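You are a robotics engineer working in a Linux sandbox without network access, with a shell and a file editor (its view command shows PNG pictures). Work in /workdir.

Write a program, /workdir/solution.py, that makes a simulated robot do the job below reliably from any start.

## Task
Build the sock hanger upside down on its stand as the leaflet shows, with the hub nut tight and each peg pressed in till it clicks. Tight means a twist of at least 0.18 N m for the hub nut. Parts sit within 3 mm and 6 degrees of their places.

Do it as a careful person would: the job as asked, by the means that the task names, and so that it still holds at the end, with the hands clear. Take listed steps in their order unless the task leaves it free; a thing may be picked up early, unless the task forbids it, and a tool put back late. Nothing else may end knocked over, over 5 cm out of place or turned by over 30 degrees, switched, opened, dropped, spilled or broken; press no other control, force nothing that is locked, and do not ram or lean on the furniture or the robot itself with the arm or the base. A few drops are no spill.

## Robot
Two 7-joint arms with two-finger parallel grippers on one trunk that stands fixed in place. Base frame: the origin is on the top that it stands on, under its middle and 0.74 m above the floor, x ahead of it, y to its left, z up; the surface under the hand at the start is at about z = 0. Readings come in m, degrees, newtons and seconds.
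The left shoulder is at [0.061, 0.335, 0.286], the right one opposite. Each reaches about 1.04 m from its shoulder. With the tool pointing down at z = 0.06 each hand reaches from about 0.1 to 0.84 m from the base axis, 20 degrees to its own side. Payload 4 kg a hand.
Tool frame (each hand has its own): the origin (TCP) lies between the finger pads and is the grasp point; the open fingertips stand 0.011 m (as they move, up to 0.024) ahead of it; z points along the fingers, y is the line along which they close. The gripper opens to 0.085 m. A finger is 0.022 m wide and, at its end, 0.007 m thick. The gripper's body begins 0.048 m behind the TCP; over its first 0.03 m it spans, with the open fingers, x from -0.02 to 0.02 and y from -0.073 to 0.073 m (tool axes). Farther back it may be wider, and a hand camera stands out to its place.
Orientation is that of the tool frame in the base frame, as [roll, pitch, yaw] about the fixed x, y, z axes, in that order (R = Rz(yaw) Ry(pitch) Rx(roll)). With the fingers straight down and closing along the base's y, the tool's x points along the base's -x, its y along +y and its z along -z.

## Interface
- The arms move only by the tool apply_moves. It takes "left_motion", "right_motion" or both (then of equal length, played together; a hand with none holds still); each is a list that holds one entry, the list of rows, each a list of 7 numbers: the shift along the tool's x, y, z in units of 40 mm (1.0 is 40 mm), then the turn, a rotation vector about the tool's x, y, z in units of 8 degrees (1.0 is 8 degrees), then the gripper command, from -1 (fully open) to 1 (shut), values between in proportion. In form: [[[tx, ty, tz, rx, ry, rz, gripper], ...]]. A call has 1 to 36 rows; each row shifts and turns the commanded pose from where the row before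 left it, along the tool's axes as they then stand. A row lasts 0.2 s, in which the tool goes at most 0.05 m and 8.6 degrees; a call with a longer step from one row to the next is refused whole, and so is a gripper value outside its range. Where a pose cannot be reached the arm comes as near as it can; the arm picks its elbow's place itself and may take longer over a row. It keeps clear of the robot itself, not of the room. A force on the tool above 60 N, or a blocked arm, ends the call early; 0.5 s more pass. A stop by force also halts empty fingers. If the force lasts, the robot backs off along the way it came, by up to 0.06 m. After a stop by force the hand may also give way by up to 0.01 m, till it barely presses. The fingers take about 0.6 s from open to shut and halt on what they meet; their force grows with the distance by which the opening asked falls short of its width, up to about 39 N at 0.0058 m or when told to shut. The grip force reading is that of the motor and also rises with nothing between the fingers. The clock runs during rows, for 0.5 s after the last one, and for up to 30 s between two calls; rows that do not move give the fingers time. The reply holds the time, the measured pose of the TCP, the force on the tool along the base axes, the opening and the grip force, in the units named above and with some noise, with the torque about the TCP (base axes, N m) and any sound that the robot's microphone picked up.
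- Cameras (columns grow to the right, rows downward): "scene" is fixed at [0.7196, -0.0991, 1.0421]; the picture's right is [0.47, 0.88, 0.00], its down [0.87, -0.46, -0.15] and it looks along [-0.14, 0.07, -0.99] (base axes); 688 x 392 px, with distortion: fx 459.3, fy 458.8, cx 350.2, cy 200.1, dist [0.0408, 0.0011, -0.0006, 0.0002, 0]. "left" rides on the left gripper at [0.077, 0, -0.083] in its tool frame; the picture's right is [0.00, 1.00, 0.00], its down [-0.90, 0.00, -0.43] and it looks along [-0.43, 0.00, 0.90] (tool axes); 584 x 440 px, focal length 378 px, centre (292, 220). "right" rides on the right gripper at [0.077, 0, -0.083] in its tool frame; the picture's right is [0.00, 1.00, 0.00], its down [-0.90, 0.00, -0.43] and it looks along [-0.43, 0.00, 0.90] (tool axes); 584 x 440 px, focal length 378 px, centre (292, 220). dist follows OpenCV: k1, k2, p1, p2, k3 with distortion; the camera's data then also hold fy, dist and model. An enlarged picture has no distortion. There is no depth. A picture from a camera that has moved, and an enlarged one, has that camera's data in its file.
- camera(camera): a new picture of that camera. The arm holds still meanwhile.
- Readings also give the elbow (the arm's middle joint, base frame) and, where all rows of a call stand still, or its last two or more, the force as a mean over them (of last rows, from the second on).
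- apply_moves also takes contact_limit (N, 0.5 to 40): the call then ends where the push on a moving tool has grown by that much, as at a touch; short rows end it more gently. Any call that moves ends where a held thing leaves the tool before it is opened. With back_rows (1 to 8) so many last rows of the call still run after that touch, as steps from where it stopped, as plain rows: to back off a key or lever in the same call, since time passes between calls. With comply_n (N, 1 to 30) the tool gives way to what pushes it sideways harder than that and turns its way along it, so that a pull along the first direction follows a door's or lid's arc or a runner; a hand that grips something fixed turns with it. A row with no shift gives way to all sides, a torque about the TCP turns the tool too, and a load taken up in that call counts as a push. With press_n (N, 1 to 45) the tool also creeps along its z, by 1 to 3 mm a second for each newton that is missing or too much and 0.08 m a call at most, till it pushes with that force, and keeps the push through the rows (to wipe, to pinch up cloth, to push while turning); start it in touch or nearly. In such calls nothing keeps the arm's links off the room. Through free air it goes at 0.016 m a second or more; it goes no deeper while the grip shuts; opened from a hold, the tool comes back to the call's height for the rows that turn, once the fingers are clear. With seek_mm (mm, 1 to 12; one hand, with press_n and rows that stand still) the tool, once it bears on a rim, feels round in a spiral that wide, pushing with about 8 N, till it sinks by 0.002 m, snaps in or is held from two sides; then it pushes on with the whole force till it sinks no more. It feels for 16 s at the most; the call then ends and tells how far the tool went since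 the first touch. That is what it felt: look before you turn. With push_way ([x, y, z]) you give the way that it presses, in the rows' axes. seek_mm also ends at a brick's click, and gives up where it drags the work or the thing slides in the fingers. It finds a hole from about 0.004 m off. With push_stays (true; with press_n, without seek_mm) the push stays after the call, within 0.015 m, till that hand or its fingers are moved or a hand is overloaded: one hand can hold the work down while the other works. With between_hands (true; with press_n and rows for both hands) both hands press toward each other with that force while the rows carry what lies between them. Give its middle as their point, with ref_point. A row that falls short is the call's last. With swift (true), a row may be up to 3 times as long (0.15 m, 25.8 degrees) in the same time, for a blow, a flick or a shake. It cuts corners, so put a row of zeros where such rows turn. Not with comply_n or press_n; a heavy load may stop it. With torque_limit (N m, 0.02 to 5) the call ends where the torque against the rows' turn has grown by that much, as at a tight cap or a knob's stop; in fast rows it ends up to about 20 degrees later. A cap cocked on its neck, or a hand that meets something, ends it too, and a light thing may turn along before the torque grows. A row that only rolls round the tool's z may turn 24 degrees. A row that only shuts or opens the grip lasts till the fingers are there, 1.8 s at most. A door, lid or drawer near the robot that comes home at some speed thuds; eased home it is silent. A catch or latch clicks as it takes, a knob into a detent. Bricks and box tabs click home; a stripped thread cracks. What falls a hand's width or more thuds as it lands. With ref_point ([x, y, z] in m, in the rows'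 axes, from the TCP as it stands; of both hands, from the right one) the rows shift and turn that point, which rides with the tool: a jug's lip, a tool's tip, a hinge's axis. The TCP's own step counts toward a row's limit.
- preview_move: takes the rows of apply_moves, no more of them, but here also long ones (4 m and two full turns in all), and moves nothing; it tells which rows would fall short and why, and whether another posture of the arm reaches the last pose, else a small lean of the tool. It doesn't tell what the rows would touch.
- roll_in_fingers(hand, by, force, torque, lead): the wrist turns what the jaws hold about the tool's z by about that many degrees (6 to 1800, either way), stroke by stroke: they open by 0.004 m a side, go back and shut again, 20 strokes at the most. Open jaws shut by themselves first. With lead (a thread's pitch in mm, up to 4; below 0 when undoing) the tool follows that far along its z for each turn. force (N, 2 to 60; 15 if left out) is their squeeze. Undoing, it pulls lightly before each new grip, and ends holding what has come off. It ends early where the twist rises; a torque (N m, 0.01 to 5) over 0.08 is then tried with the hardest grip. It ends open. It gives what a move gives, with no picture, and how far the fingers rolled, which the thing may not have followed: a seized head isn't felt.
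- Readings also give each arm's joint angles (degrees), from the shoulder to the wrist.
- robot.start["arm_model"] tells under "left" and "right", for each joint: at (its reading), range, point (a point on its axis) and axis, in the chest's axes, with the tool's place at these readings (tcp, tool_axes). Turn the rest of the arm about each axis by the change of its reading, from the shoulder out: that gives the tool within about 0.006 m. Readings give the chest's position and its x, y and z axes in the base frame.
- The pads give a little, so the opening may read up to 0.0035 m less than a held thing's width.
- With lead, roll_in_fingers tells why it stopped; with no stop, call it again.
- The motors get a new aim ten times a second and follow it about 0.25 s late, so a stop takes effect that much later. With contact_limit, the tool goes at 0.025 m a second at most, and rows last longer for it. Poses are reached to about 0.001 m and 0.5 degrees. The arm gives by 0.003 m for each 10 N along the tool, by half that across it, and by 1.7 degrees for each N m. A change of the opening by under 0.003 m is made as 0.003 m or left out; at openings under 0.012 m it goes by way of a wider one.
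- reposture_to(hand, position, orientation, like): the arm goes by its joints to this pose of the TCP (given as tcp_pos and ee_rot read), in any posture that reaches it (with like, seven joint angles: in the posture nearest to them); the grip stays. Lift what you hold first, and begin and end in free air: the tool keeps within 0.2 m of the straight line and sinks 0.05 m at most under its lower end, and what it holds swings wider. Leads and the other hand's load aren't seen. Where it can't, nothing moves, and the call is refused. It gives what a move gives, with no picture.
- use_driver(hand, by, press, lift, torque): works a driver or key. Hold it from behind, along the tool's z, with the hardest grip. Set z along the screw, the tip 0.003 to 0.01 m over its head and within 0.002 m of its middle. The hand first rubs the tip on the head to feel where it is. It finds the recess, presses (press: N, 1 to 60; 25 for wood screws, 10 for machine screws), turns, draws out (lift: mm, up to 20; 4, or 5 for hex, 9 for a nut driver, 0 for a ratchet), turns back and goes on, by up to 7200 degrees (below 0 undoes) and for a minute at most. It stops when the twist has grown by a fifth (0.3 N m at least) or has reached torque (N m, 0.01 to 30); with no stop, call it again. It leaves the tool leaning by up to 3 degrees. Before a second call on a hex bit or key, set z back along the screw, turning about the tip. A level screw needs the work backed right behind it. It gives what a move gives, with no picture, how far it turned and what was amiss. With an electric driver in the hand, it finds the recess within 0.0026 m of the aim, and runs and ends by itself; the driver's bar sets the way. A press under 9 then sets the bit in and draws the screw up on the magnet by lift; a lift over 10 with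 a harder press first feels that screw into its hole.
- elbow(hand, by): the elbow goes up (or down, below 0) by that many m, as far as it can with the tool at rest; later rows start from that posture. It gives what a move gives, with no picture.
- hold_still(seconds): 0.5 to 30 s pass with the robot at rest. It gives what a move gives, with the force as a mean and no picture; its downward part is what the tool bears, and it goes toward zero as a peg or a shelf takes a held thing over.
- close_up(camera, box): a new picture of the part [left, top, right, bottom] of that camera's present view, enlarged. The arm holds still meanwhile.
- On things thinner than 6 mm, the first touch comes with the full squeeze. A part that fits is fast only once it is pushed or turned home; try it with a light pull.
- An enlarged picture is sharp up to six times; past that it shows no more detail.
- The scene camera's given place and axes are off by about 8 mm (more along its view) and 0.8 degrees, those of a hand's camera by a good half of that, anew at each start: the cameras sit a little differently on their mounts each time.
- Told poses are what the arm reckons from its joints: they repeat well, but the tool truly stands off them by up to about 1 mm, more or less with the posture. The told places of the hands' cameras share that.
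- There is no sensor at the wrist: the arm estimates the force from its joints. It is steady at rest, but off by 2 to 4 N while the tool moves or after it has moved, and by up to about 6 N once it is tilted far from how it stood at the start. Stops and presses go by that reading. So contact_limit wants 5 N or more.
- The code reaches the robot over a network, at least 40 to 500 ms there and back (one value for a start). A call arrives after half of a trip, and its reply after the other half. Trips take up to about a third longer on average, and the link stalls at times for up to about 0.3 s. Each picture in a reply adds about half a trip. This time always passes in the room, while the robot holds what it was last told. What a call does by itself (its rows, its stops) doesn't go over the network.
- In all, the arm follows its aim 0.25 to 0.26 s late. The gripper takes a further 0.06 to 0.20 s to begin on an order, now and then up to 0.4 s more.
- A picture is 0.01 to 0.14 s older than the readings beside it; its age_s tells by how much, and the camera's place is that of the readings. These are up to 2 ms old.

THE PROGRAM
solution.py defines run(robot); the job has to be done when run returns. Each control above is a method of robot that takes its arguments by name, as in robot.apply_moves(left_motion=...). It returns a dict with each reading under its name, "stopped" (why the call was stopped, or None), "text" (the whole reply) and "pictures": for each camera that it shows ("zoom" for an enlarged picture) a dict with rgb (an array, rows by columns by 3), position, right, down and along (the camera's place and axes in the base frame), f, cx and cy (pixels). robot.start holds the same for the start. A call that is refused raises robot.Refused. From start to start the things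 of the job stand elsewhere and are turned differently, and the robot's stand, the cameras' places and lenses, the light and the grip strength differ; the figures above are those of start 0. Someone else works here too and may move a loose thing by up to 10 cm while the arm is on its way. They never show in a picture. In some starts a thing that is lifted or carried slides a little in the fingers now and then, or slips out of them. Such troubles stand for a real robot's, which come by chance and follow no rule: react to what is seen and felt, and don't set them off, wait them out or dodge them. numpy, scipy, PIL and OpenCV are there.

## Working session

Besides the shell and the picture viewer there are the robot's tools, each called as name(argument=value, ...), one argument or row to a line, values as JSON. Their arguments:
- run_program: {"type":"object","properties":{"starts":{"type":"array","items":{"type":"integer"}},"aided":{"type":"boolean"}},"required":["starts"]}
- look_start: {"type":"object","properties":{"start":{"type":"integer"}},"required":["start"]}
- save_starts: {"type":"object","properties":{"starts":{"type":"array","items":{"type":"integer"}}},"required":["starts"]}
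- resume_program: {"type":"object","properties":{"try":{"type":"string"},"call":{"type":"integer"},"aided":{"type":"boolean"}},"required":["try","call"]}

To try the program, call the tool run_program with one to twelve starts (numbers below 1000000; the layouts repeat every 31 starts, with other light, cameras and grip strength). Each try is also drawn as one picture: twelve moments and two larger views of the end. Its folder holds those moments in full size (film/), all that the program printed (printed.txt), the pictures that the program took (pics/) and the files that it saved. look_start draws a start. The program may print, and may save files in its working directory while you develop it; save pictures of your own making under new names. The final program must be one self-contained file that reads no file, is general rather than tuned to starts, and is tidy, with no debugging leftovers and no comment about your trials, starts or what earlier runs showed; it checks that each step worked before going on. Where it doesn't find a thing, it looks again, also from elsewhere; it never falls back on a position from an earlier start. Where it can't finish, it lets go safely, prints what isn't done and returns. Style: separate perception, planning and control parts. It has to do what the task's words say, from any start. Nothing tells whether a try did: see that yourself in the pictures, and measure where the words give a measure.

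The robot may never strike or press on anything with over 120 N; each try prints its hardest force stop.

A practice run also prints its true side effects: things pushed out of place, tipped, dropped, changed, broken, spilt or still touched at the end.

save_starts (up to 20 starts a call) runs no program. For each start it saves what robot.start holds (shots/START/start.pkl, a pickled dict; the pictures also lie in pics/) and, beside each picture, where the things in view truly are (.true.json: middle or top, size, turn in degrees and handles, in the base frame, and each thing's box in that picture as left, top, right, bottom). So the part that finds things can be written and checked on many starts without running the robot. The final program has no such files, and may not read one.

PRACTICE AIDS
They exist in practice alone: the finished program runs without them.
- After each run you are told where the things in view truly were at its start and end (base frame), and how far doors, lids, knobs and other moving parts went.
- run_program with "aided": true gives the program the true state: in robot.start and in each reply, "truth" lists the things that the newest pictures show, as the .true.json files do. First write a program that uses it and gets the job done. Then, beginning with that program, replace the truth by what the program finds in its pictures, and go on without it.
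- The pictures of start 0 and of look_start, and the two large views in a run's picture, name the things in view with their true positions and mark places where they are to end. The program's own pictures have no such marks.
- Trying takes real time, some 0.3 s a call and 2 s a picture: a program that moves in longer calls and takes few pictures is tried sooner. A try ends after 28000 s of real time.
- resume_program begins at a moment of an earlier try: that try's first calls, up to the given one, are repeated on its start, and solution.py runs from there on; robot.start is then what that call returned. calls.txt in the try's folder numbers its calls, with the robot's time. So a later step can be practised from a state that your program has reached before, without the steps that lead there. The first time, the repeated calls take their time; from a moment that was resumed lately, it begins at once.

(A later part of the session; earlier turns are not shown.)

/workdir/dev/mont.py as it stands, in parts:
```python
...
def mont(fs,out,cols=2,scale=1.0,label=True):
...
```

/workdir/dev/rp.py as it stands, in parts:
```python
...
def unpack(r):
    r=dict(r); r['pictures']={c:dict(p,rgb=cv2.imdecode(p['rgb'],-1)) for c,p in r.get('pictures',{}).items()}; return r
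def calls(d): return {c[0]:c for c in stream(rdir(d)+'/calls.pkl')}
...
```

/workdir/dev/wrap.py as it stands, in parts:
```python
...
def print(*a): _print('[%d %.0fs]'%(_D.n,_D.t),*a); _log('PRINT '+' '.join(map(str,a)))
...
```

```bash
cd /workdir; dev/tr 011_start3 196 238 200 | grep -v 'find_parts\|close_up\|# camera\|locate\|plan_grasp' | sed 's/q2=[-0-9]* q7=[-0-9]* ez[.0-9]*//'
```

```text
196 473.5 # R mv3 +3.9s <384.9 -18.0 69.2 y90.7 t1> g26.8 F[-1, -1, 0]  
197 473.5 fit_pose -> (<385.5 -12.6 20.5 y-89.5 t89>, 0.8347)
198 475.3 # R mv2 +1.8s <384.9 -18.9 57.6 y90.7 t1> g26.8 F[-1, -1, 0]  
198 475.3 approach -> <385.3 -19.2 40.8 y90.5 t2>
199 477.0 # R mv2 cl=6 +1.7s <384.9 -19.1 41.2 y90.7 t1> g26.8 F[0, -1, 2]  
199 477.0 feel -> 0.0004036
200 478.3 # R mv1 +1.3s <384.9 -19.0 41.3 y90.7 t1> g12.0 F[0, -1, 2]  
200 478.3 shut_on -> True
201 479.5 # R mv2 +1.2s <385.2 -18.9 68.8 y90.6 t1> g12.0 F[0, -1, -2]  
201 479.5 hand_over (right, left)
201 479.5 plan_handover -> (<507.9 -138.4 160.1 y89.6 t45>, <40.5 0.0 20.6 y-180.0 t90>)
202 482.5 # R mv10 +3.0s <508.2 -139.2 160.3 y89.5 t45> g12.0 F[1, 1, 0]  
203 482.5 fit_load -> (Load(yellow peg [6.4, -0.0, 21.4, -0.3, -91.5, -0.2] w12), 0.7719)
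204 486.6 # L mv12 +4.1s <510.1 -66.4 199.0 y-90.0 t46> g30.4 F[-1, -1, -1]  
205 489.2 # L mv2 cl=6 +2.6s <510.6 -95.1 170.8 y-90.0 t46> g30.4 F[-2, -1, -1]  
205 489.2 feel -> -0.001191
206 490.5 # L mv1 +1.3s <509.1 -95.4 170.9 y-89.9 t46> g12.0 F[-6, -2, 0]  
206 490.5 shut_on -> True
207 491.7 # R mv1 +1.2s <507.9 -138.6 159.8 y90.0 t45> g26.0 F[1, 0, -2]  
208 493.1 # R mv3 +1.4s <507.4 -180.8 202.7 y90.0 t45> g26.0 F[1, 2, -1]  
209 495.4 # R mv7 +2.3s <450.3 -420.2 329.6 y79.9 t0> g26.0 F[1, 1, 0]  
209 495.4 line_up (left, 0)
210 498.8 # L mv12 +3.4s <457.9 41.4 176.6 y-44.9 t0> g12.0 F[0, -2, 0]  
211 498.8 fit_load -> (Load(yellow peg [0.5, 0.0, 31.2, -1.0, -0.9, -179.2] w12), 0.7924)
211 498.8 fit_pose -> (<454.0 42.1 82.6 y135.4 t0>, 0.9649)
211 498.8 line_up -> <456.2 39.4 144.2 y-43.7 t1>
211 498.8 press_peg (left, 0, <456.2 39.4 144.2 y-43.7 t1>, 0)
212 500.6 # L mv2 +1.8s <457.3 38.4 157.2 y-43.4 t1> g12.0  
213 501.8 # L mv2 +1.2s <455.8 39.6 158.2 y-43.4 t1> g12.0 F[0, 0, -1]  
214 503.5 # L mv2 cl=6 +1.7s <455.9 39.2 149.8 y-43.4 t1> g12.0 F[-1, -1, -1]  stopped=stopped in row 2 (left hand): the force on the tool changed by as much as was asked; the comman
214 503.5 feel -> 0.005593
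215 520.9 # L mv5 press_n=34 push_way=(0.01396, 0.01047, 0.9998) seek_mm=4 +17.4s <456.6 37.8 145.9 y-42.0 t2> g12.0 F[-8, 4, 6]  the left tool went since the first touch=[0.0002, -0
216 521.9 # L mv1 +1.0s <456.5 38.4 146.1 y-42.4 t2> g12.0 F[-5, 4, 0]  
216 521.9 press -> False
217 521.9 fit_pose -> (<456.5 39.5 115.7 y136.8 t0>, 0.7634)
217 521.9 fit_pose -> (<456.5 39.4 115.9 y136.7 t0>, 0.7527)
217 521.9 fit_pose -> (<456.5 39.6 122.1 y135.9 t0>, 0.5825)
217 521.9 peg_height -> 0.002713
218 523.8 # L mv2 +1.9s <458.1 37.8 176.5 y-44.2 t1> g12.0 F[-1, 0, -2]  
218 523.8 press_peg -> False
218 523.8 line_up (left, 0)
219 524.9 # L mv1 +1.1s <458.0 37.8 176.4 y-44.2 t1> g12.0 F[-1, 0, -2]  
220 524.9 fit_load -> (Load(yellow peg [0.8, -0.4, 29.3, -1.9, -0.8, -179.1] w12), 0.7867)
220 524.9 fit_pose -> (<453.9 42.2 82.6 y135.2 t0>, 0.934)
220 524.9 line_up -> <455.9 39.3 142.2 y-44.0 t1>
220 524.9 press_peg (left, 0, <455.9 39.3 142.2 y-44.0 t1>, 1)
221 526.8 # L mv2 +1.9s <458.0 37.4 156.5 y-44.2 t1> g12.0 F[0, -1, -1]  
222 528.1 # L mv2 +1.3s <455.6 39.5 156.3 y-44.2 t1> g12.0 F[0, -1, -1]  
223 529.6 # L mv2 cl=6 +1.5s <456.0 39.2 150.4 y-44.2 t1> g12.0 F[-1, -1, -2]  stopped=stopped in row 1 (left hand): the force on the tool changed by as much as was asked; the comman
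223 529.6 feel -> 0.008153
224 547.0 # L mv5 press_n=38 push_way=(0.02094, 0.005235, 0.9998) seek_mm=4 +17.4s <456.1 38.8 145.8 y-43.5 t1> g12.0 F[0, -2, 7]  the left tool went since the first touch=[0.0001, -
225 548.1 # L mv1 +1.1s <456.5 39.1 146.5 y-44.1 t1> g12.0 F[0, -3, 1]  
225 548.1 press -> False
226 548.1 fit_pose -> (<456.5 39.9 116.1 y136.0 t1>, 0.7872)
226 548.1 fit_pose -> (<456.6 39.8 116.8 y136.2 t0>, 0.7906)
226 548.1 fit_pose -> (<456.5 39.6 120.5 y138.2 t0>, 0.5895)
226 548.1 peg_height -> 0.003836
227 549.9 # L mv2 +1.8s <454.6 40.3 173.4 y-43.9 t2> g12.0 F[-1, 0, -1]  
227 549.9 press_peg -> False
227 549.9 line_up (left, 0)
228 551.0 # L mv1 +1.1s <454.6 40.0 173.5 y-44.0 t2> g12.0 F[-1, 0, -1]  
229 551.0 fit_load -> (Load(yellow peg [1.1, -0.2, 28.4, 0.3, -0.9, -179.2] w12), 0.8447)
229 551.0 fit_pose -> (<453.7 41.9 82.6 y135.4 t0>, 0.9591)
229 551.0 line_up -> <455.1 39.9 141.4 y-43.8 t1>
229 551.0 press_peg (left, 0, <455.1 39.9 141.4 y-43.8 t1>, 2)
230 552.8 # L mv2 +1.8s <454.2 40.9 155.5 y-44.0 t1> g12.0 F[2, 0, 0]  
231 554.0 # L mv2 +1.2s <454.2 39.5 155.0 y-43.6 t1> g12.0 F[1, 0, -1]  
232 555.7 # L mv2 cl=6 +1.7s <454.6 39.3 148.1 y-43.7 t1> g12.0 F[-1, -2, -3]  stopped=stopped in row 2 (left hand): the force on the tool changed by as much as was asked; the comman
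232 555.7 feel -> 0.006718
233 573.2 # L mv5 press_n=42 push_way=(-0.006981, 0.006981, 1) seek_mm=4 +17.5s <454.5 39.1 144.1 y-41.9 t1> g12.0 F[-5, 6, 6]  the left tool went since the first touch=[-0.0004, -0.
234 574.2 # L mv1 +1.0s <454.3 38.0 144.8 y-42.8 t1> g12.0 F[-3, 4, 0]  
235 575.2 # L mv1 +1.0s <454.2 37.9 145.5 y-42.9 t1> g12.0 F[-2, 3, -2]  
235 575.2 press -> False
236 575.2 fit_pose -> (<456.1 39.3 112.8 y135.2 t0>, 0.3906)
236 575.2 fit_pose -> (<456.2 39.2 118.5 y134.6 t0>, 0.4074)
236 575.2 fit_pose -> (<456.0 39.0 120.4 y125.7 t1>, 0.5005)
236 575.2 peg_height -> 0.007479
237 577.1 # L mv2 +1.9s <456.7 37.7 174.9 y-43.9 t1> g12.0 F[0, 1, -2]  
238 578.4 # L mv2 +1.3s <454.2 40.7 173.2 y-43.9 t1> g12.0 F[1, -1, 0]  
238 578.4 press_peg -> False
238 578.4 PRINT Trying again: the yellow peg does not go onto its seat.
238 578.4 put_aside (left)
238 578.4 plan_put_aside -> <428.3 -168.5 74.5 y-90.0 t0>
```

View /workdir/runs/011_start3/film.png

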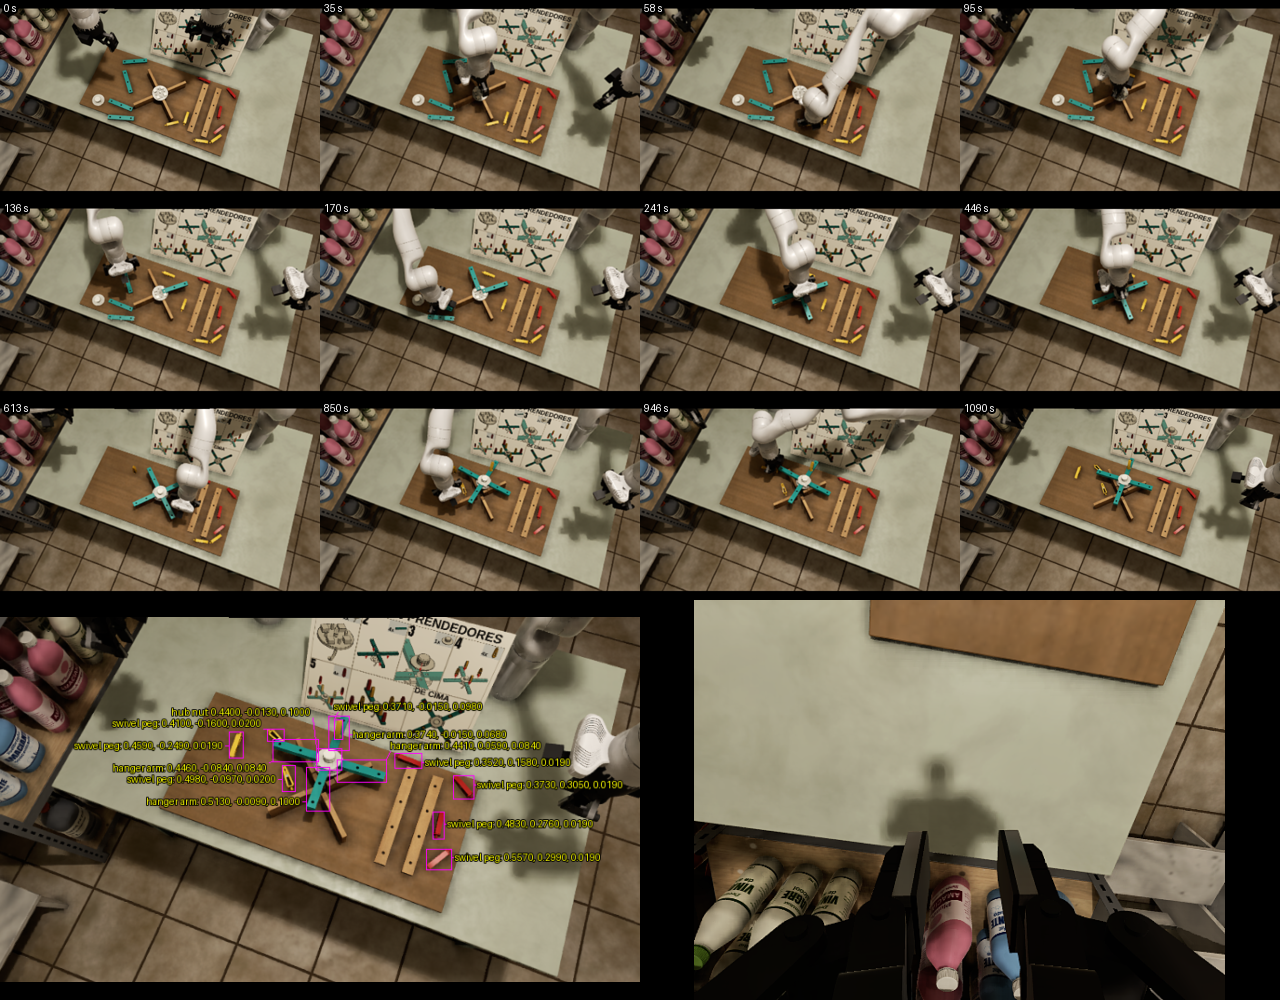

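```bash
cd /workdir/runs && for d in 011_start1 011_start3 011_start5 011_start11; do echo == $d; awk '/ press_peg \(/{printf "%s", "\n" $1 " seatz " $8 ": "} /feel ->/{f=$NF} /press_n/{printf "short %.1f ", f*1000; s=$0; sub(/.*press_n/,"",s); gsub(/push_way=\([^)]*\)|q2=.* ez[.0-9]*|the (left|right) tool went since the first touch/,"",s); printf "%s |", substr(s,1,170)} /peg_height/{printf " h=%s", $NF}' $d/trace.txt; echo; done; cd ../dev; python - <<'EOF'
from rp import *
C=calls('011_start3')
for n in (215,224): print([l for l in C[n][3]['text'].split('\n') if not l.startswith(('left_','right_','chest'))])
EOF
```

```text
== 011_start1

238 seatz 145.2: short 5.6 =34  seek_mm=4 +17.3s <458.9 34.5 147.9 y-45.0 t2> g12.2 F[-4, 8, 8]  =[0.0001, -0.0037, -0.0019] | h=None
247 seatz 139.6: short 13.2 =38  seek_mm=4 +5.7s <459.0 31.4 144.1 y-43.3 t4> g12.2 F[0, -3, 3]  stopped=stopped in row 5 (right hand): it sank and bears again, or is held from two sides; the comman | h=-0.0003566
321 seatz 143.8: short 5.8 =34  seek_mm=4 +12.6s <464.7 -63.3 143.6 y-134.6 t1> g12.2 F[-2, 0, 2]  stopped=stopped in row 5 (left hand): it sank and bears again, or is held from two sides; the comm | h=0.0007549
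361 seatz 142.0: short 6.2 =34  seek_mm=4 +16.7s <553.8 -62.5 142.2 y-45.4 t1> g12.2 F[-2, 0, 1]  stopped=stopped in row 5 (left hand): it sank and bears again, or is held from two sides; the comma | h=-0.001476
389 seatz 146.6: short 5.3 =34  seek_mm=4 +17.3s <558.1 35.2 149.3 y45.6 t1> g12.2 F[7, 3, 8]  =[0.0027, 0.0, -0.0024] | h=0.001283short 5.3 =42  +2.0s <556.6 36.0 145.5 y45.1 t0> g12.2 F[-2, -3, 37]  heard=snap | h=-0.002471
== 011_start3

211 seatz 144.2: short 5.6 =34  seek_mm=4 +17.4s <456.6 37.8 145.9 y-42.0 t2> g12.0 F[-8, 4, 6]  =[0.0002, -0.0013, -0.0033] | h=0.002713
220 seatz 142.2: short 8.2 =38  seek_mm=4 +17.4s <456.1 38.8 145.8 y-43.5 t1> g12.0 F[0, -2, 7]  =[0.0001, -0.0003, -0.0036] | h=0.003836
229 seatz 141.4: short 6.7 =42  seek_mm=4 +17.5s <454.5 39.1 144.1 y-41.9 t1> g12.0 F[-5, 6, 6]  =[-0.0004, -0.0004, -0.0035] | h=0.007479
269 seatz 147.1: short 6.4 =34  seek_mm=4 +7.1s <455.4 40.3 115.6 y136.1 t4> g12.0 F[-2, -1, 2]  stopped=stopped in row 5 (right hand): it sank and bears again, or is held from two sides; the comma | h=0.001593
299 seatz 144.3: short 7.1 =34  seek_mm=4 +17.5s <459.0 -55.5 147.2 y46.9 t1> g12.0 F[0, 1, 6]  =[-0.0003, 0.0005, -0.0036] | h=0.00339
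== 011_start5

205 seatz 145.6: short 6.9 =34  seek_mm=4 +16.5s <461.4 41.2 146.2 y-45.3 t1> g11.9 F[0, 1, 0]  stopped=stopped in row 5 (right hand): it sank and bears again, or is held from two sides; the comman | h=0.000183
233 seatz 151.4: short 0.7 =34  seek_mm=4 +3.7s <457.2 -56.6 144.8 y-135.1 t2> g11.9 F[-2, 1, 3]  stopped=stopped in row 5 (left hand): it sank and bears again, or is held from two sides; the comma | h=0.0009392
294 seatz 146.4: short 6.7 =34  seek_mm=4 +12.0s <555.7 -55.1 147.4 y134.2 t2> g11.9 F[-1, -1, -1]  stopped=stopped in row 5 (right hand): it sank and bears again, or is held from two sides; the co | h=0.001196
== 011_start11

200 seatz 145.8: short 7.5 =34  seek_mm=4 +17.3s <457.4 39.8 150.1 y-44.0 t1> g12.1 F[-5, 1, 5]  =[0.0022, 0.0013, -0.0019] | h=None
210 seatz 146.1: short 5.5 =38  seek_mm=4 +11.8s <459.7 33.9 150.3 y-45.3 t2> g12.1 F[-3, 2, 7]  =[0.0051, -0.0066, -0.0014] | h=None
219 seatz 145.8: short 9.8 =42  seek_mm=4 +15.8s <458.1 44.0 146.5 y-45.3 t1> g12.1 F[-1, -2, 1]  stopped=stopped in row 5 (right hand): it sank and bears again, or is held from two sides; the comm | h=None
252 seatz 142.3: short 11.0 =34  seek_mm=4 +17.4s <451.0 33.7 153.2 y-39.1 t1> g12.1 F[2, 0, 8]  =[-0.0001, 0.0001, 0.0] | h=0.01205
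262 seatz 142.4: short 10.8 =38  seek_mm=4 +17.3s <450.7 32.9 153.1 y-39.0 t1> g12.1 F[2, 1, 8]  =[0.0002, 0.0, 0.0] | h=0.01081
271 seatz 142.3: short 10.6 =42  seek_mm=4 +17.3s <452.3 35.8 152.8 y-42.0 t1> g12.1 F[0, 1, 9]  =[0.0002, -0.0004, 0.0] | h=0.01176
['t: 520.9', "left joints allow a turn about the tool's z of: [220.0, -230.0]", 'the left tool went since the first touch: [0.0002, -0.0013, -0.0033]']
['t: 547.0', "left joints allow a turn about the tool's z of: [220.0, -240.0]", 'the left tool went since the first touch: [0.0001, -0.0003, -0.0036]']
```

```bash
cd /workdir && dev/tr 011_start3 266 308 150 | grep -v 'find_parts\|close_up\|# camera\|locate\|plan_grasp' | sed 's/q2=[-0-9]* q7=[-0-9]* ez[.0-9]*//' | grep -v '^2[89][0-9] .*#'; cd dev; python rp.py 011_start3 217 226 236 271 276 308
```

```text
266 632.4 # L mv3 +1.5s <503.0 272.6 151.7 y89.5 t45> g26.0 F[0, 0, -2]  
267 635.0 # L mv9 +2.6s <450.6 419.5 330.0 y39.8 t0> g26.0 F[-1, -1, -2]  
267 635.0 line_up (right, 0)
268 638.3 # R mv12 +3.3s <458.6 41.9 179.2 y134.4 t0> g12.0 F[1, 0, 0]  
269 638.3 fit_load -> (Load(yellow peg [-1.7, 0.3, 34.2, 2.7, 0.1, 179.9] w12), 0.6749)
269 638.3 fit_pose -> (<455.5 41.6 82.5 y136.4 t0>, 1)
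269 638.3 line_up -> <455.9 40.8 147.1 y136.3 t2>
269 638.3 press_peg (right, 0, <455.9 40.8 147.1 y136.3 t2>, 0)
270 640.2 # R mv2 +1.9s <456.5 41.3 161.1 y136.3 t2> g12.0  
271 641.4 # R mv2 +1.2s <455.6 40.8 161.7 y136.3 t2> g12.0  
272 643.1 # R mv2 cl=6 +1.7s <455.5 41.2 153.5 y136.3 t2> g12.0 F[0, 0, 2]  stopped=stopped in row 2 (right hand): the force on the 
272 643.1 feel -> 0.00643
273 650.2 # R mv5 press_n=34 push_way=(0.02792, 1.232e-16, 0.9996) seek_mm=4 +7.1s <455.4 40.3 115.6 y136.1 t4> g12.0 F[-2, -1, 2]  
273 650.2 press -> True
274 651.4 # R mv1 +1.2s <455.6 40.7 115.2 y136.1 t4> g26.0 F[0, 1, 0]  
275 652.9 # R mv3 +1.5s <456.0 41.6 186.8 y136.1 t2> g26.0 F[0, 0, -1]  
276 652.9 fit_pose -> (<455.3 41.3 82.6 y136.2 t0>, 0.9609)
276 652.9 fit_pose -> (<457.9 38.8 114.1 y-42.2 t1>, 0.7709)
276 652.9 fit_pose -> (<457.7 38.9 114.5 y-42.2 t1>, 0.771)
276 652.9 fit_pose -> (<457.9 38.7 123.4 y-41.7 t0>, 0.5234)
276 652.9 peg_height -> 0.001593
276 652.9 press_peg -> True
276 652.9 PRINT Fitted yellow peg 1 of 4.
276 652.9 fit (yellow peg, 1)
276 652.9 straighten ()
277 656.7 # R mv11 +3.8s <507.8 -7.8 186.2 y92.9 t0> g60.0  
278 656.7 fit_pose -> (<506.4 -8.7 76.6 y136.1 t0>, 0.8327)
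278 656.7 fit_pose -> (<506.4 -8.7 76.6 y136.0 t0>, 0.8327)
278 656.7 fit_pose -> (<506.5 -8.7 76.6 y136.1 t0>, 0.8312)
279 660.5 # R mv11 +3.8s <449.4 -420.8 329.3 y30.0 t0> g60.0 F[-1, 1, 0]  
279 660.5 inspect (left, yellow<600.5 298.9 19.7 y144.5 t87> s0.78)
281 663.4 fit_pose -> (<504.2 -10.7 0.1 y90.6 t0>, 0.7949)
282 663.4 inspect -> yellow<606.3 293.8 19.7 y-34.8 t88> s0.84
282 663.4 pick (left, yellow<606.3 293.8 19.7 y-34.8 t88> s0.84)
282 663.4 approach (left, yellow<606.3 293.8 19.7 y-34.8 t88> s0.84, <611.5 290.3 40.1 y-34.8 t2>, 0.0261)
284 667.6 fit_pose -> (<605.8 293.8 19.6 y-34.8 t88>, 0.8483)
286 670.6 approach -> <611.1 290.3 40.1 y-34.8 t2>
287 672.3 feel -> -0.0002781
288 673.7 shut_on -> True
289 675.0 hand_over (left, right)
289 675.0 plan_handover -> (<502.0 228.3 109.2 y89.6 t45>, <-40.5 -0.0 19.9 y-0.0 t90>)
291 679.2 fit_load -> (Load(yellow peg [-5.9, -0.4, 18.4, 129.1, -0.6, 125.0] w12), 0.7218)
293 686.3 feel -> -0.0008977
294 687.8 shut_on -> True
297 693.1 line_up (right, 1)
299 696.8 fit_load -> (Load(yellow peg [-0.6, -0.0, 31.3, 0.1, 0.0, -179.5] w12), 0.7552)
299 696.8 fit_pose -> (<455.8 -59.3 82.5 y-134.6 t0>, 0.9733)
299 696.8 line_up -> <458.8 -56.3 144.3 y45.9 t0>
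299 696.8 press_peg (right, 1, <458.8 -56.3 144.3 y45.9 t0>, 0)
300 698.6 # R mv2 +1.8s <459.0 -56.5 157.3 y46.0 t0> g12.0 F[1, 0, 0]  
301 699.9 # R mv2 +1.3s <459.0 -56.4 158.2 y46.0 t0> g12.0 F[0, -1, 0]  
302 701.4 # R mv2 cl=6 +1.5s <458.7 -56.0 151.4 y46.0 t0> g12.0 F[0, 0, -1]  stopped=stopped in row 2 (right hand): the force on the
302 701.4 feel -> 0.007132
303 718.9 # R mv5 press_n=34 push_way=(-0.003491, 1.225e-16, 1) seek_mm=4 +17.5s <459.0 -55.5 147.2 y46.9 t1> g12.0 F[0, 1, 6]  the 
304 719.9 # R mv1 +1.0s <458.4 -55.6 147.1 y46.0 t1> g12.0 F[2, 3, -1]  
304 719.9 press -> False
305 719.9 fit_pose -> (<457.8 -56.4 115.9 y-128.8 t0>, 0.7478)
305 719.9 fit_pose -> (<457.9 -56.3 116.3 y-128.9 t0>, 0.7687)
305 719.9 fit_pose -> (<458.2 -56.5 120.1 y-126.3 t0>, 0.5937)
305 719.9 peg_height -> 0.00339
306 721.7 # R mv2 +1.8s <457.7 -57.1 175.6 y46.0 t0> g12.0 F[0, 2, -2]  
306 721.7 press_peg -> False
306 721.7 line_up (right, 1)
307 722.8 # R mv1 +1.1s <457.7 -57.2 175.5 y46.0 t0> g12.0 F[0, 2, -3]  
308 722.8 fit_load -> (Load(yellow peg [-1.3, -0.4, 31.5, 0.5, 0.5, -179.5] w12), 0.8433)
308 722.8 fit_pose -> (<454.8 -58.2 82.5 y-134.4 t0>, 0.3026)
308 722.8 fit_pose -> (<454.0 -57.5 82.5 y-136.7 t0>, 0.2365)
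308 722.8 fit_pose -> (<457.3 -60.8 82.5 y-133.1 t0>, 0.44)
308 722.8 fit_pose -> (<452.7 -56.3 82.5 y-139.8 t0>, 0.1244)
308 722.8 fit_pose -> (<459.0 -62.0 82.5 y-129.3 t0>, 0.142)
308 722.8 PRINT Trying again: the arm was not made out.
308 722.8 put_aside (right)
308 722.8 plan_put_aside -> <506.7 -130.1 77.1 y45.0 t0>
```

View /workdir/pics/m.png

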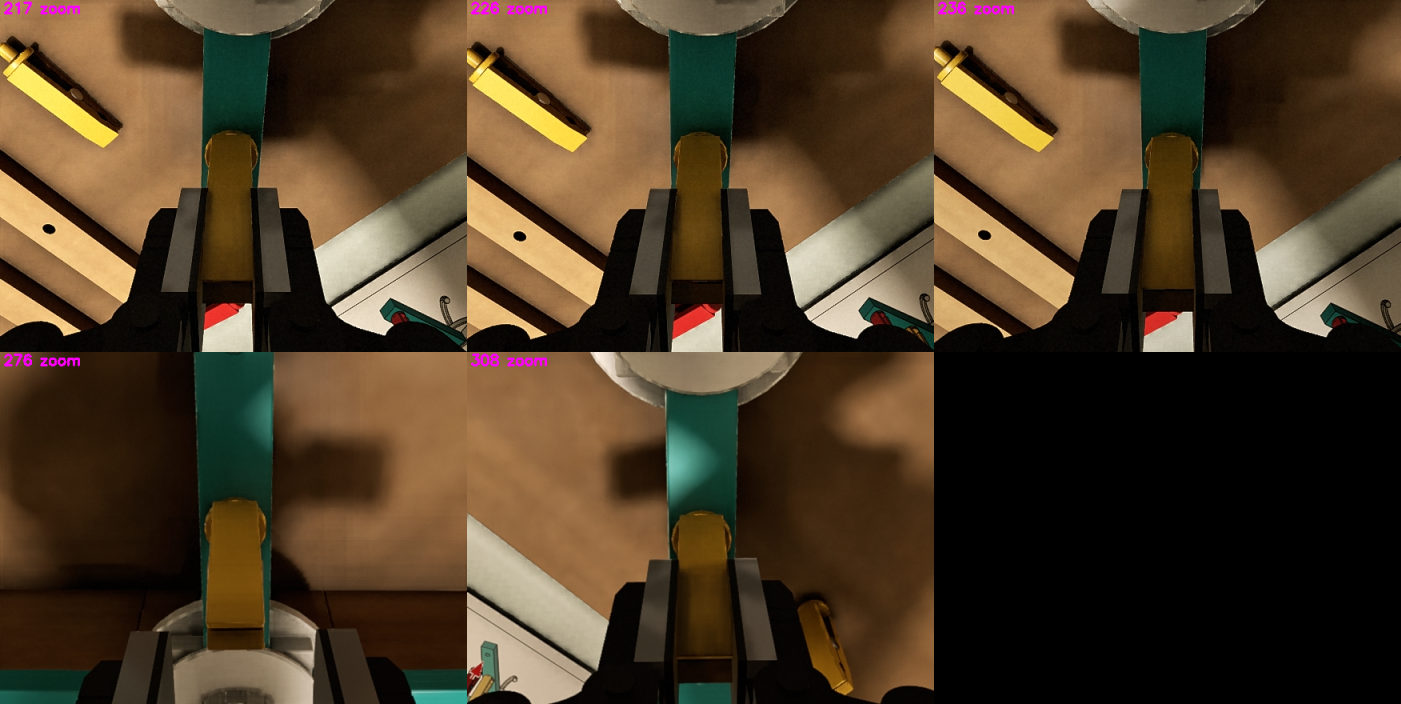

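```bash
cd /workdir && cat > dev/ts <<'EOF'
#!/bin/bash
/workdir/dev/tr $1 $2 $3 400 | grep -v 'close_up\|# camera\|plan_grasp -> None\|approach (\| pick (' | sed 's/q2=[-0-9]* q7=[-0-9]* ez[.0-9]*//; s/stopped=stopped in row [0-9]* ([a-z]* hand)://; s/the force on the tool changed by as much as was asked.*/TOUCH/; s/push_way=([^)]*)//; s/^ *\([0-9]*\) [0-9.]* /\1 /; s/ +[0-9.]*s / /; s/  */ /g' | cut -c1-${4:-140}
EOF
chmod +x dev/ts; dev/ts 011_start1 34 40 | grep -v 'find_parts'; echo; dev/ts 011_start1 47 55| grep -v 'find_parts'; echo; dev/ts 011_start11 37 47 | grep -v 'find_parts'; cd dev; python - <<'EOF'
from rp import *
a=calls('011_start1'); b=calls('011_start11')
def near(C,n):
    while not (C[n][3]['pictures']): n+=1
    im=list(unpack(C[n][3])['pictures'].values())[0]['rgb'][:,:,::-1].copy(); cv2.putText(im,str(n),(4,20),0,.8,(255,0,255),2); return im
mont([near(a,34),near(a,41),near(a,49),near(a,56),near(b,37),near(b,48)],'/workdir/pics/m.png',3,.7)
EOF
```

```text
34 fit_pose -> (<539.3 68.9 19.3 y-160.2 t88>, 0.6594)
35 # L mv2 <532.0 91.8 51.2 y-69.2 t29> g81.3 F[-1, 0, 0] 
36 # L mv2 <532.0 91.8 50.0 y-69.2 t29> g81.3 F[-1, 0, 0] 
36 approach -> <534.4 84.3 35.6 y-69.1 t29>
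37 # L mv2 cl=6 <534.3 84.5 35.5 y-69.2 t29> g81.3 F[-1, 0, 0] 
37 feel -> -4.243e-05
38 # L mv1 <534.2 84.6 35.5 y-69.2 t29> g57.9 F[-1, 0, 0] 
38 shut_on -> False
39 # L mv1 <534.3 84.6 35.5 y-69.2 t29> g81.6 F[-1, 0, -1] 
40 # L mv2 <530.1 97.4 59.5 y-69.2 t29> g81.6 F[1, 0, -2] 
40 PRINT Trying again: the fingers missed the red peg.
40 clear_the_stand ()
40 plan_grasp -> Grasp(<629.4 -57.5 39.1 y68.6 t11> o26 w12 c3.1)
40 plan_grasp -> Grasp(<539.1 140.3 43.3 y-10.6 t3> o21 w12 c3.2)
40 plan_grasp -> Grasp(<546.4 139.0 43.3 y-10.6 t3> o21 w12 c1.9)

47 locate -> yellow<542.0 138.3 18.9 y168.8 t86> s0.89
47 locate -> red<536.6 65.2 19.1 y-159.2 t88> s0.82
47 inspect -> red<536.6 65.2 19.1 y-159.2 t88> s0.82
47 plan_grasp -> Grasp(<531.7 79.4 34.0 y111.9 t28> o81 w67 c8.1)
48 # R mv8 <527.4 91.7 57.7 y111.9 t28> g81.3 F[2, 1, -1] 
49 fit_pose -> (<536.2 64.8 19.2 y-158.2 t88>, 0.674)
50 # R mv2 <527.9 86.3 48.8 y112.9 t28> g81.3 F[3, 1, -1] 
51 # R mv2 <529.0 86.7 48.6 y112.9 t28> g81.3 F[2, 0, -1] 
51 approach -> <531.1 78.9 34.1 y112.9 t28>
52 # R mv2 cl=6 <531.1 79.0 33.9 y112.9 t28> g81.3 F[3, -1, 0] 
52 feel -> -0.0001245
53 # R mv1 <531.1 79.3 34.3 y113.1 t28> g66.9 F[2, 0, 2] 
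53 shut_on -> True
54 # R mv2 <527.0 91.9 58.3 y113.2 t28> g66.9 F[3, 1, 0] 
54 put_aside (right)
54 plan_put_aside -> <439.3 -249.3 33.5 y1.6 t28>
55 # R mv23 <505.3 6.5 160.1 y84.5 t20> g0.0 F[1, 1, 0] the held thing left the tool; the commanded pose is now the measured one heard=thud,
55 PRINT Trying again: the red peg slipped out of the right hand.

37 # L mv26 <631.5 103.1 135.8 y-0.2 t0> g84.8 F[0, 2, -1] 
38 # L mv2 <630.8 102.6 137.9 y-0.2 t0> g84.8 F[1, 2, 1] 
39 fit_pose -> (<506.3 -10.7 0.4 y90.3 t0>, 0.8247)
40 locate -> hub nut<633.0 101.8 12.6 y89.7 t0> s0.78
40 inspect -> hub nut<633.0 101.8 12.6 y89.7 t0> s0.78
40 plan_grasp -> Grasp(<632.8 101.7 41.2 y59.7 t0> o42 w28 c0.5)
40 plan_grasp -> Grasp(<479.0 131.0 40.1 y52.3 t3> o26 w12 c0.6)
40 plan_grasp -> Grasp(<469.3 118.5 40.1 y52.3 t3> o26 w12 c0.6)
40 inspect (left, yellow<427.7 38.7 20.0 y140.8 t85> s0.76)
41 # L mv6 <428.9 37.0 140.5 y-39.4 t0> g84.8 F[0, 2, -1] 
42 fit_pose -> (<506.8 -9.1 0.2 y90.2 t0>, 0.7153)
43 locate -> yellow<428.0 39.0 19.8 y141.2 t88> s0.86
43 inspect -> yellow<428.0 39.0 19.8 y141.2 t88> s0.86
43 plan_grasp -> Grasp(<418.4 26.0 36.3 y-130.0 t29> o73 w67 c10.6)
43 plan_drag -> (<414.6 42.2 52.7 y-118.3 t15>, [-0.043, -0.025, 0.0])
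43 drag (left, yellow<428.0 39.0 19.8 y141.2 t88> s0.86, <414.6 42.2 52.7 y-118.3 t15>, [-0.043, -0.025, 0.0])
44 # L mv14 <408.0 38.8 80.7 y-118.4 t15> g0.0 F[0, 1, 0] 
45 # L mv2 cl=6 <416.2 42.3 48.7 y-118.4 t15> g0.0 F[0, 3, -1] 
45 feel -> 0.0007522
46 # L mv10 cl=20 <371.7 17.8 46.4 y-118.4 t15> g0.0 F[1, 2, -1] 
47 # L mv2 <365.7 14.3 73.5 y-118.4 t15> g0.0 F[2, 1, -2] 
47 PRINT Trying again: the yellow peg had to be drawn clear first.
47 clear_the_stand ()
47 plan_grasp -> Grasp(<632.9 101.8 41.2 y59.7 t0> o42 w28 c1.0)
47 plan_grasp -> Grasp(<632.9 101.8 41.2 y59.7 t0> o42 w28 c1.0)
47 plan_grasp -> Grasp(<467.6 120.3 39.9 y54.2 t3> o26 w12 c0.6)
47 plan_grasp -> Grasp(<476.9 133.2 39.9 y54.2 t3> o26 w12 c0.7)
47 plan_grasp -> Grasp(<380.9 12.1 41.8 y141.1 t10> o26 w12 c3.2)
47 plan_grasp -> Grasp(<386.9 7.3 41.8 y141.1 t10> o26 w12 c3.1)
47 turn_hub_to_its_stop ()
```

View /workdir/pics/m.png

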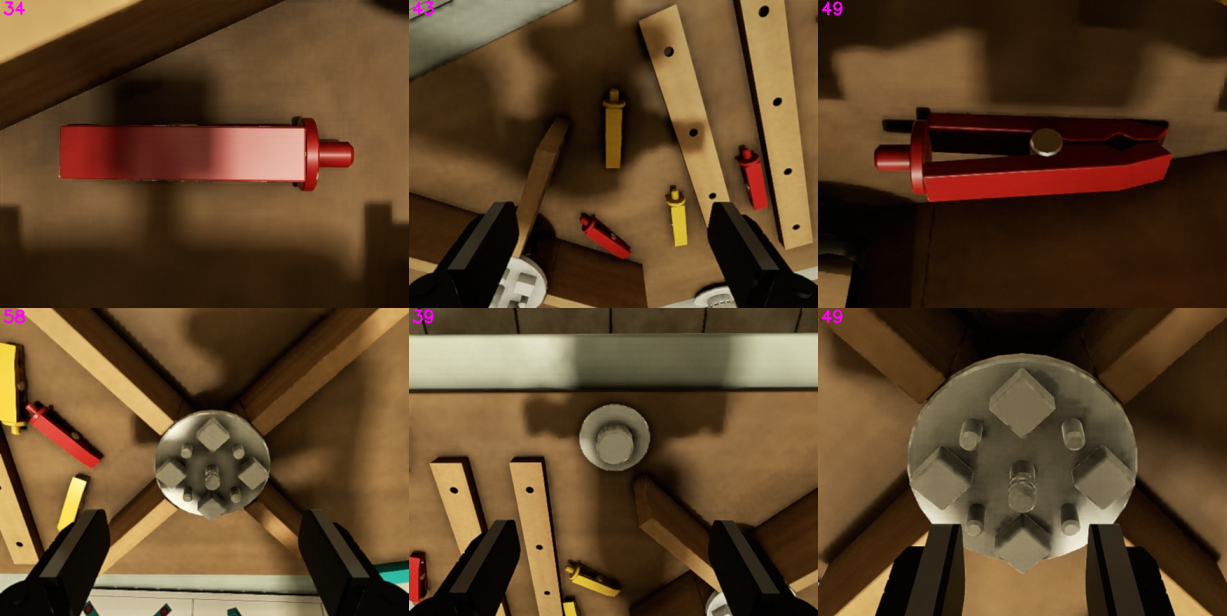

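```bash
cd /workdir && dev/ts 011_start1 157 164 | grep -v 'find_parts\|# . mv'; echo; dev/ts 011_start1 259 284| grep -v 'find_parts\|# . mv'; echo; dev/ts 011_start5 245 261 | grep -v 'find_parts\|approach'; echo; dev/ts 011_start3 131 134 250; cd dev; python - <<'EOF'
from rp import *
a=calls('011_start1'); b=calls('011_start5'); c=calls('011_start3')
def near(C,n,d=-1):
    while not (C[n][3]['pictures']): n+=d
    im=list(unpack(C[n][3])['pictures'].values())[0]['rgb'][:,:,::-1].copy(); cv2.putText(im,str(n),(4,20),0,.8,(255,0,255),2); return im
mont([near(a,164),near(a,266),near(a,284),near(b,255),near(b,261),near(c,134)],'/workdir/pics/m.png',3,.7)
EOF
```

```text
157 locate -> hub nut<677.8 150.4 9.5 y90.9 t20> s0.87
157 inspect -> hub nut<677.8 150.4 9.5 y90.9 t20> s0.87
157 plan_grasp -> Grasp(<682.7 150.4 37.5 y0.9 t6> o42 w28 c11.4)
159 fit_pose -> (<678.2 150.3 9.6 y90.9 t20>, 0.7771)
161 approach -> <683.0 150.3 37.6 y0.9 t6>
162 feel -> 1.777e-05
163 shut_on -> True
164 hand_over (left, right)
164 plan_handover -> None
164 PRINT Trying again: the hub nut needs another grip.
164 put_aside (left)
164 plan_put_aside -> <504.5 -205.4 39.5 y-45.0 t14>

259 locate -> yellow<541.8 139.0 18.4 y169.4 t86> s0.86
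259 locate -> red<524.6 212.9 18.5 y-177.3 t86> s0.88
259 locate -> red<507.4 107.5 18.9 y41.5 t88> s0.77
259 inspect -> yellow<541.8 139.0 18.4 y169.4 t86> s0.86
259 plan_grasp -> Grasp(<542.7 138.9 33.3 y-100.5 t4> o81 w67 c11.1)
261 fit_pose -> (<541.9 139.5 18.5 y170.0 t86>, 0.7335)
263 approach -> <542.9 139.4 33.3 y-100.0 t4>
264 feel -> 0.0001888
265 shut_on -> True
266 hand_over (left, right)
266 plan_handover -> None
266 PRINT Trying again: the yellow peg needs another grip.
266 put_aside (left)
266 plan_put_aside -> <406.8 -171.7 33.6 y-90.0 t3>
268 feel -> 0.01233
270 fit (yellow peg, 1)
272 inspect (right, yellow<405.5 -171.8 18.8 y179.7 t87> s1.00)
274 fit_pose -> (<507.0 -10.2 -0.6 y89.8 t0>, 0.8279)
275 locate -> yellow<405.4 -174.1 18.7 y178.6 t87> s0.91
275 inspect -> yellow<405.4 -174.1 18.7 y178.6 t87> s0.91
275 plan_grasp -> Grasp(<403.5 -174.1 41.0 y-1.4 t3> o21 w12 c1.1)
278 fit_pose -> (<405.0 -173.8 18.8 y178.6 t87>, 0.9059)
279 approach -> <403.2 -173.8 41.1 y-1.4 t3>
280 feel -> 0.001007
281 shut_on -> True
282 hand_over (right, left)
282 plan_handover -> (<506.4 -248.8 113.7 y90.1 t45>, <36.5 -0.0 23.2 y-180.0 t90>)
284 fit_load -> (Load(yellow peg [2.1, -1.0, 23.0, -0.1, -90.1, 0.3] w12), 0.6885)
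284 PRINT Trying again: the yellow peg has slid too far to be passed over.
284 put_aside (right)
284 plan_put_aside -> <529.5 -151.6 41.8 y135.1 t3>

245 # R mv3 <353.9 147.7 69.6 y84.9 t4> g30.4 F[1, 0, 1] 
246 fit_pose -> (<354.4 170.2 18.1 y-95.0 t86>, 0.9283)
247 # R mv2 <354.0 146.5 58.0 y84.9 t4> g30.4 F[-1, -1, 0] 
248 # R mv2 <352.8 145.7 57.6 y84.9 t4> g30.4 F[1, 0, 1] 
249 # R mv2 cl=6 <352.1 144.6 40.3 y84.9 t4> g30.4 F[-1, 0, 0] 
249 feel -> 0.0002292
250 # R mv1 <352.1 144.6 40.5 y84.9 t4> g16.8 
250 shut_on -> True
251 # R mv2 <353.2 146.6 68.9 y84.9 t4> g16.8 F[0, 1, 0] 
251 hand_over (right, left)
251 plan_handover -> (<505.3 177.3 94.2 y90.1 t45>, <60.5 0.0 20.4 y-180.0 t90>)
252 # R mv7 <504.8 176.6 94.2 y89.8 t45> g16.8 F[1, 0, 1] 
253 fit_load -> (Load(yellow peg [27.9, -0.2, 19.6, 0.2, -91.6, 0.4] w16), 0.7725)
254 # L mv8 <505.5 263.3 149.9 y-89.9 t47> g29.7 F[1, 0, 2] 
255 # L mv2 cl=6 <505.0 234.5 121.5 y-89.8 t47> g29.7 F[0, -1, 2] 
255 feel -> -0.001109
256 # L mv1 <505.2 234.6 121.6 y-89.8 t47> g11.9 F[1, -1, 1] 
256 shut_on -> True
257 # R mv1 <505.6 176.8 94.1 y89.8 t45> g31.4 F[0, 0, 1] 
258 # R mv3 <505.7 133.8 136.8 y89.8 t45> g31.4 F[0, 0, -1] 
259 # R mv16 <449.6 -420.7 329.6 y30.1 t0> g31.4 F[0, 0, -2] 
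259 line_up (left, 2)
260 # L mv12 <550.5 -57.3 176.0 y-45.5 t0> g11.9 F[0, 0, 2] 
261 fit_load -> (Load(yellow peg [-7.0, -0.0, 30.6, 40.1, -0.4, -175.4] w12), 0.7533)
261 PRINT Trying again: the yellow peg has slid in the fingers.
261 put_aside (left)
261 plan_put_aside -> <407.0 -196.7 73.0 y-90.0 t0>

131 # R mv10 <451.0 -420.1 331.6 y-59.9 t0> g85.3 F[0, 1, 0] 
131 inspect (left, hub nut<380.7 483.9 13.6 y90.5 t0> s0.48)
132 # L mv9 <378.9 483.0 139.0 y0.3 t0> g85.3 F[3, -2, -1] 
133 fit_pose -> (<504.2 -8.8 -0.1 y90.6 t0>, 0.6693)
133 find_parts -> ()
134 PRINT Trying again: the hub nut is not where it was seen.
134 fit (hub nut, 0)
```

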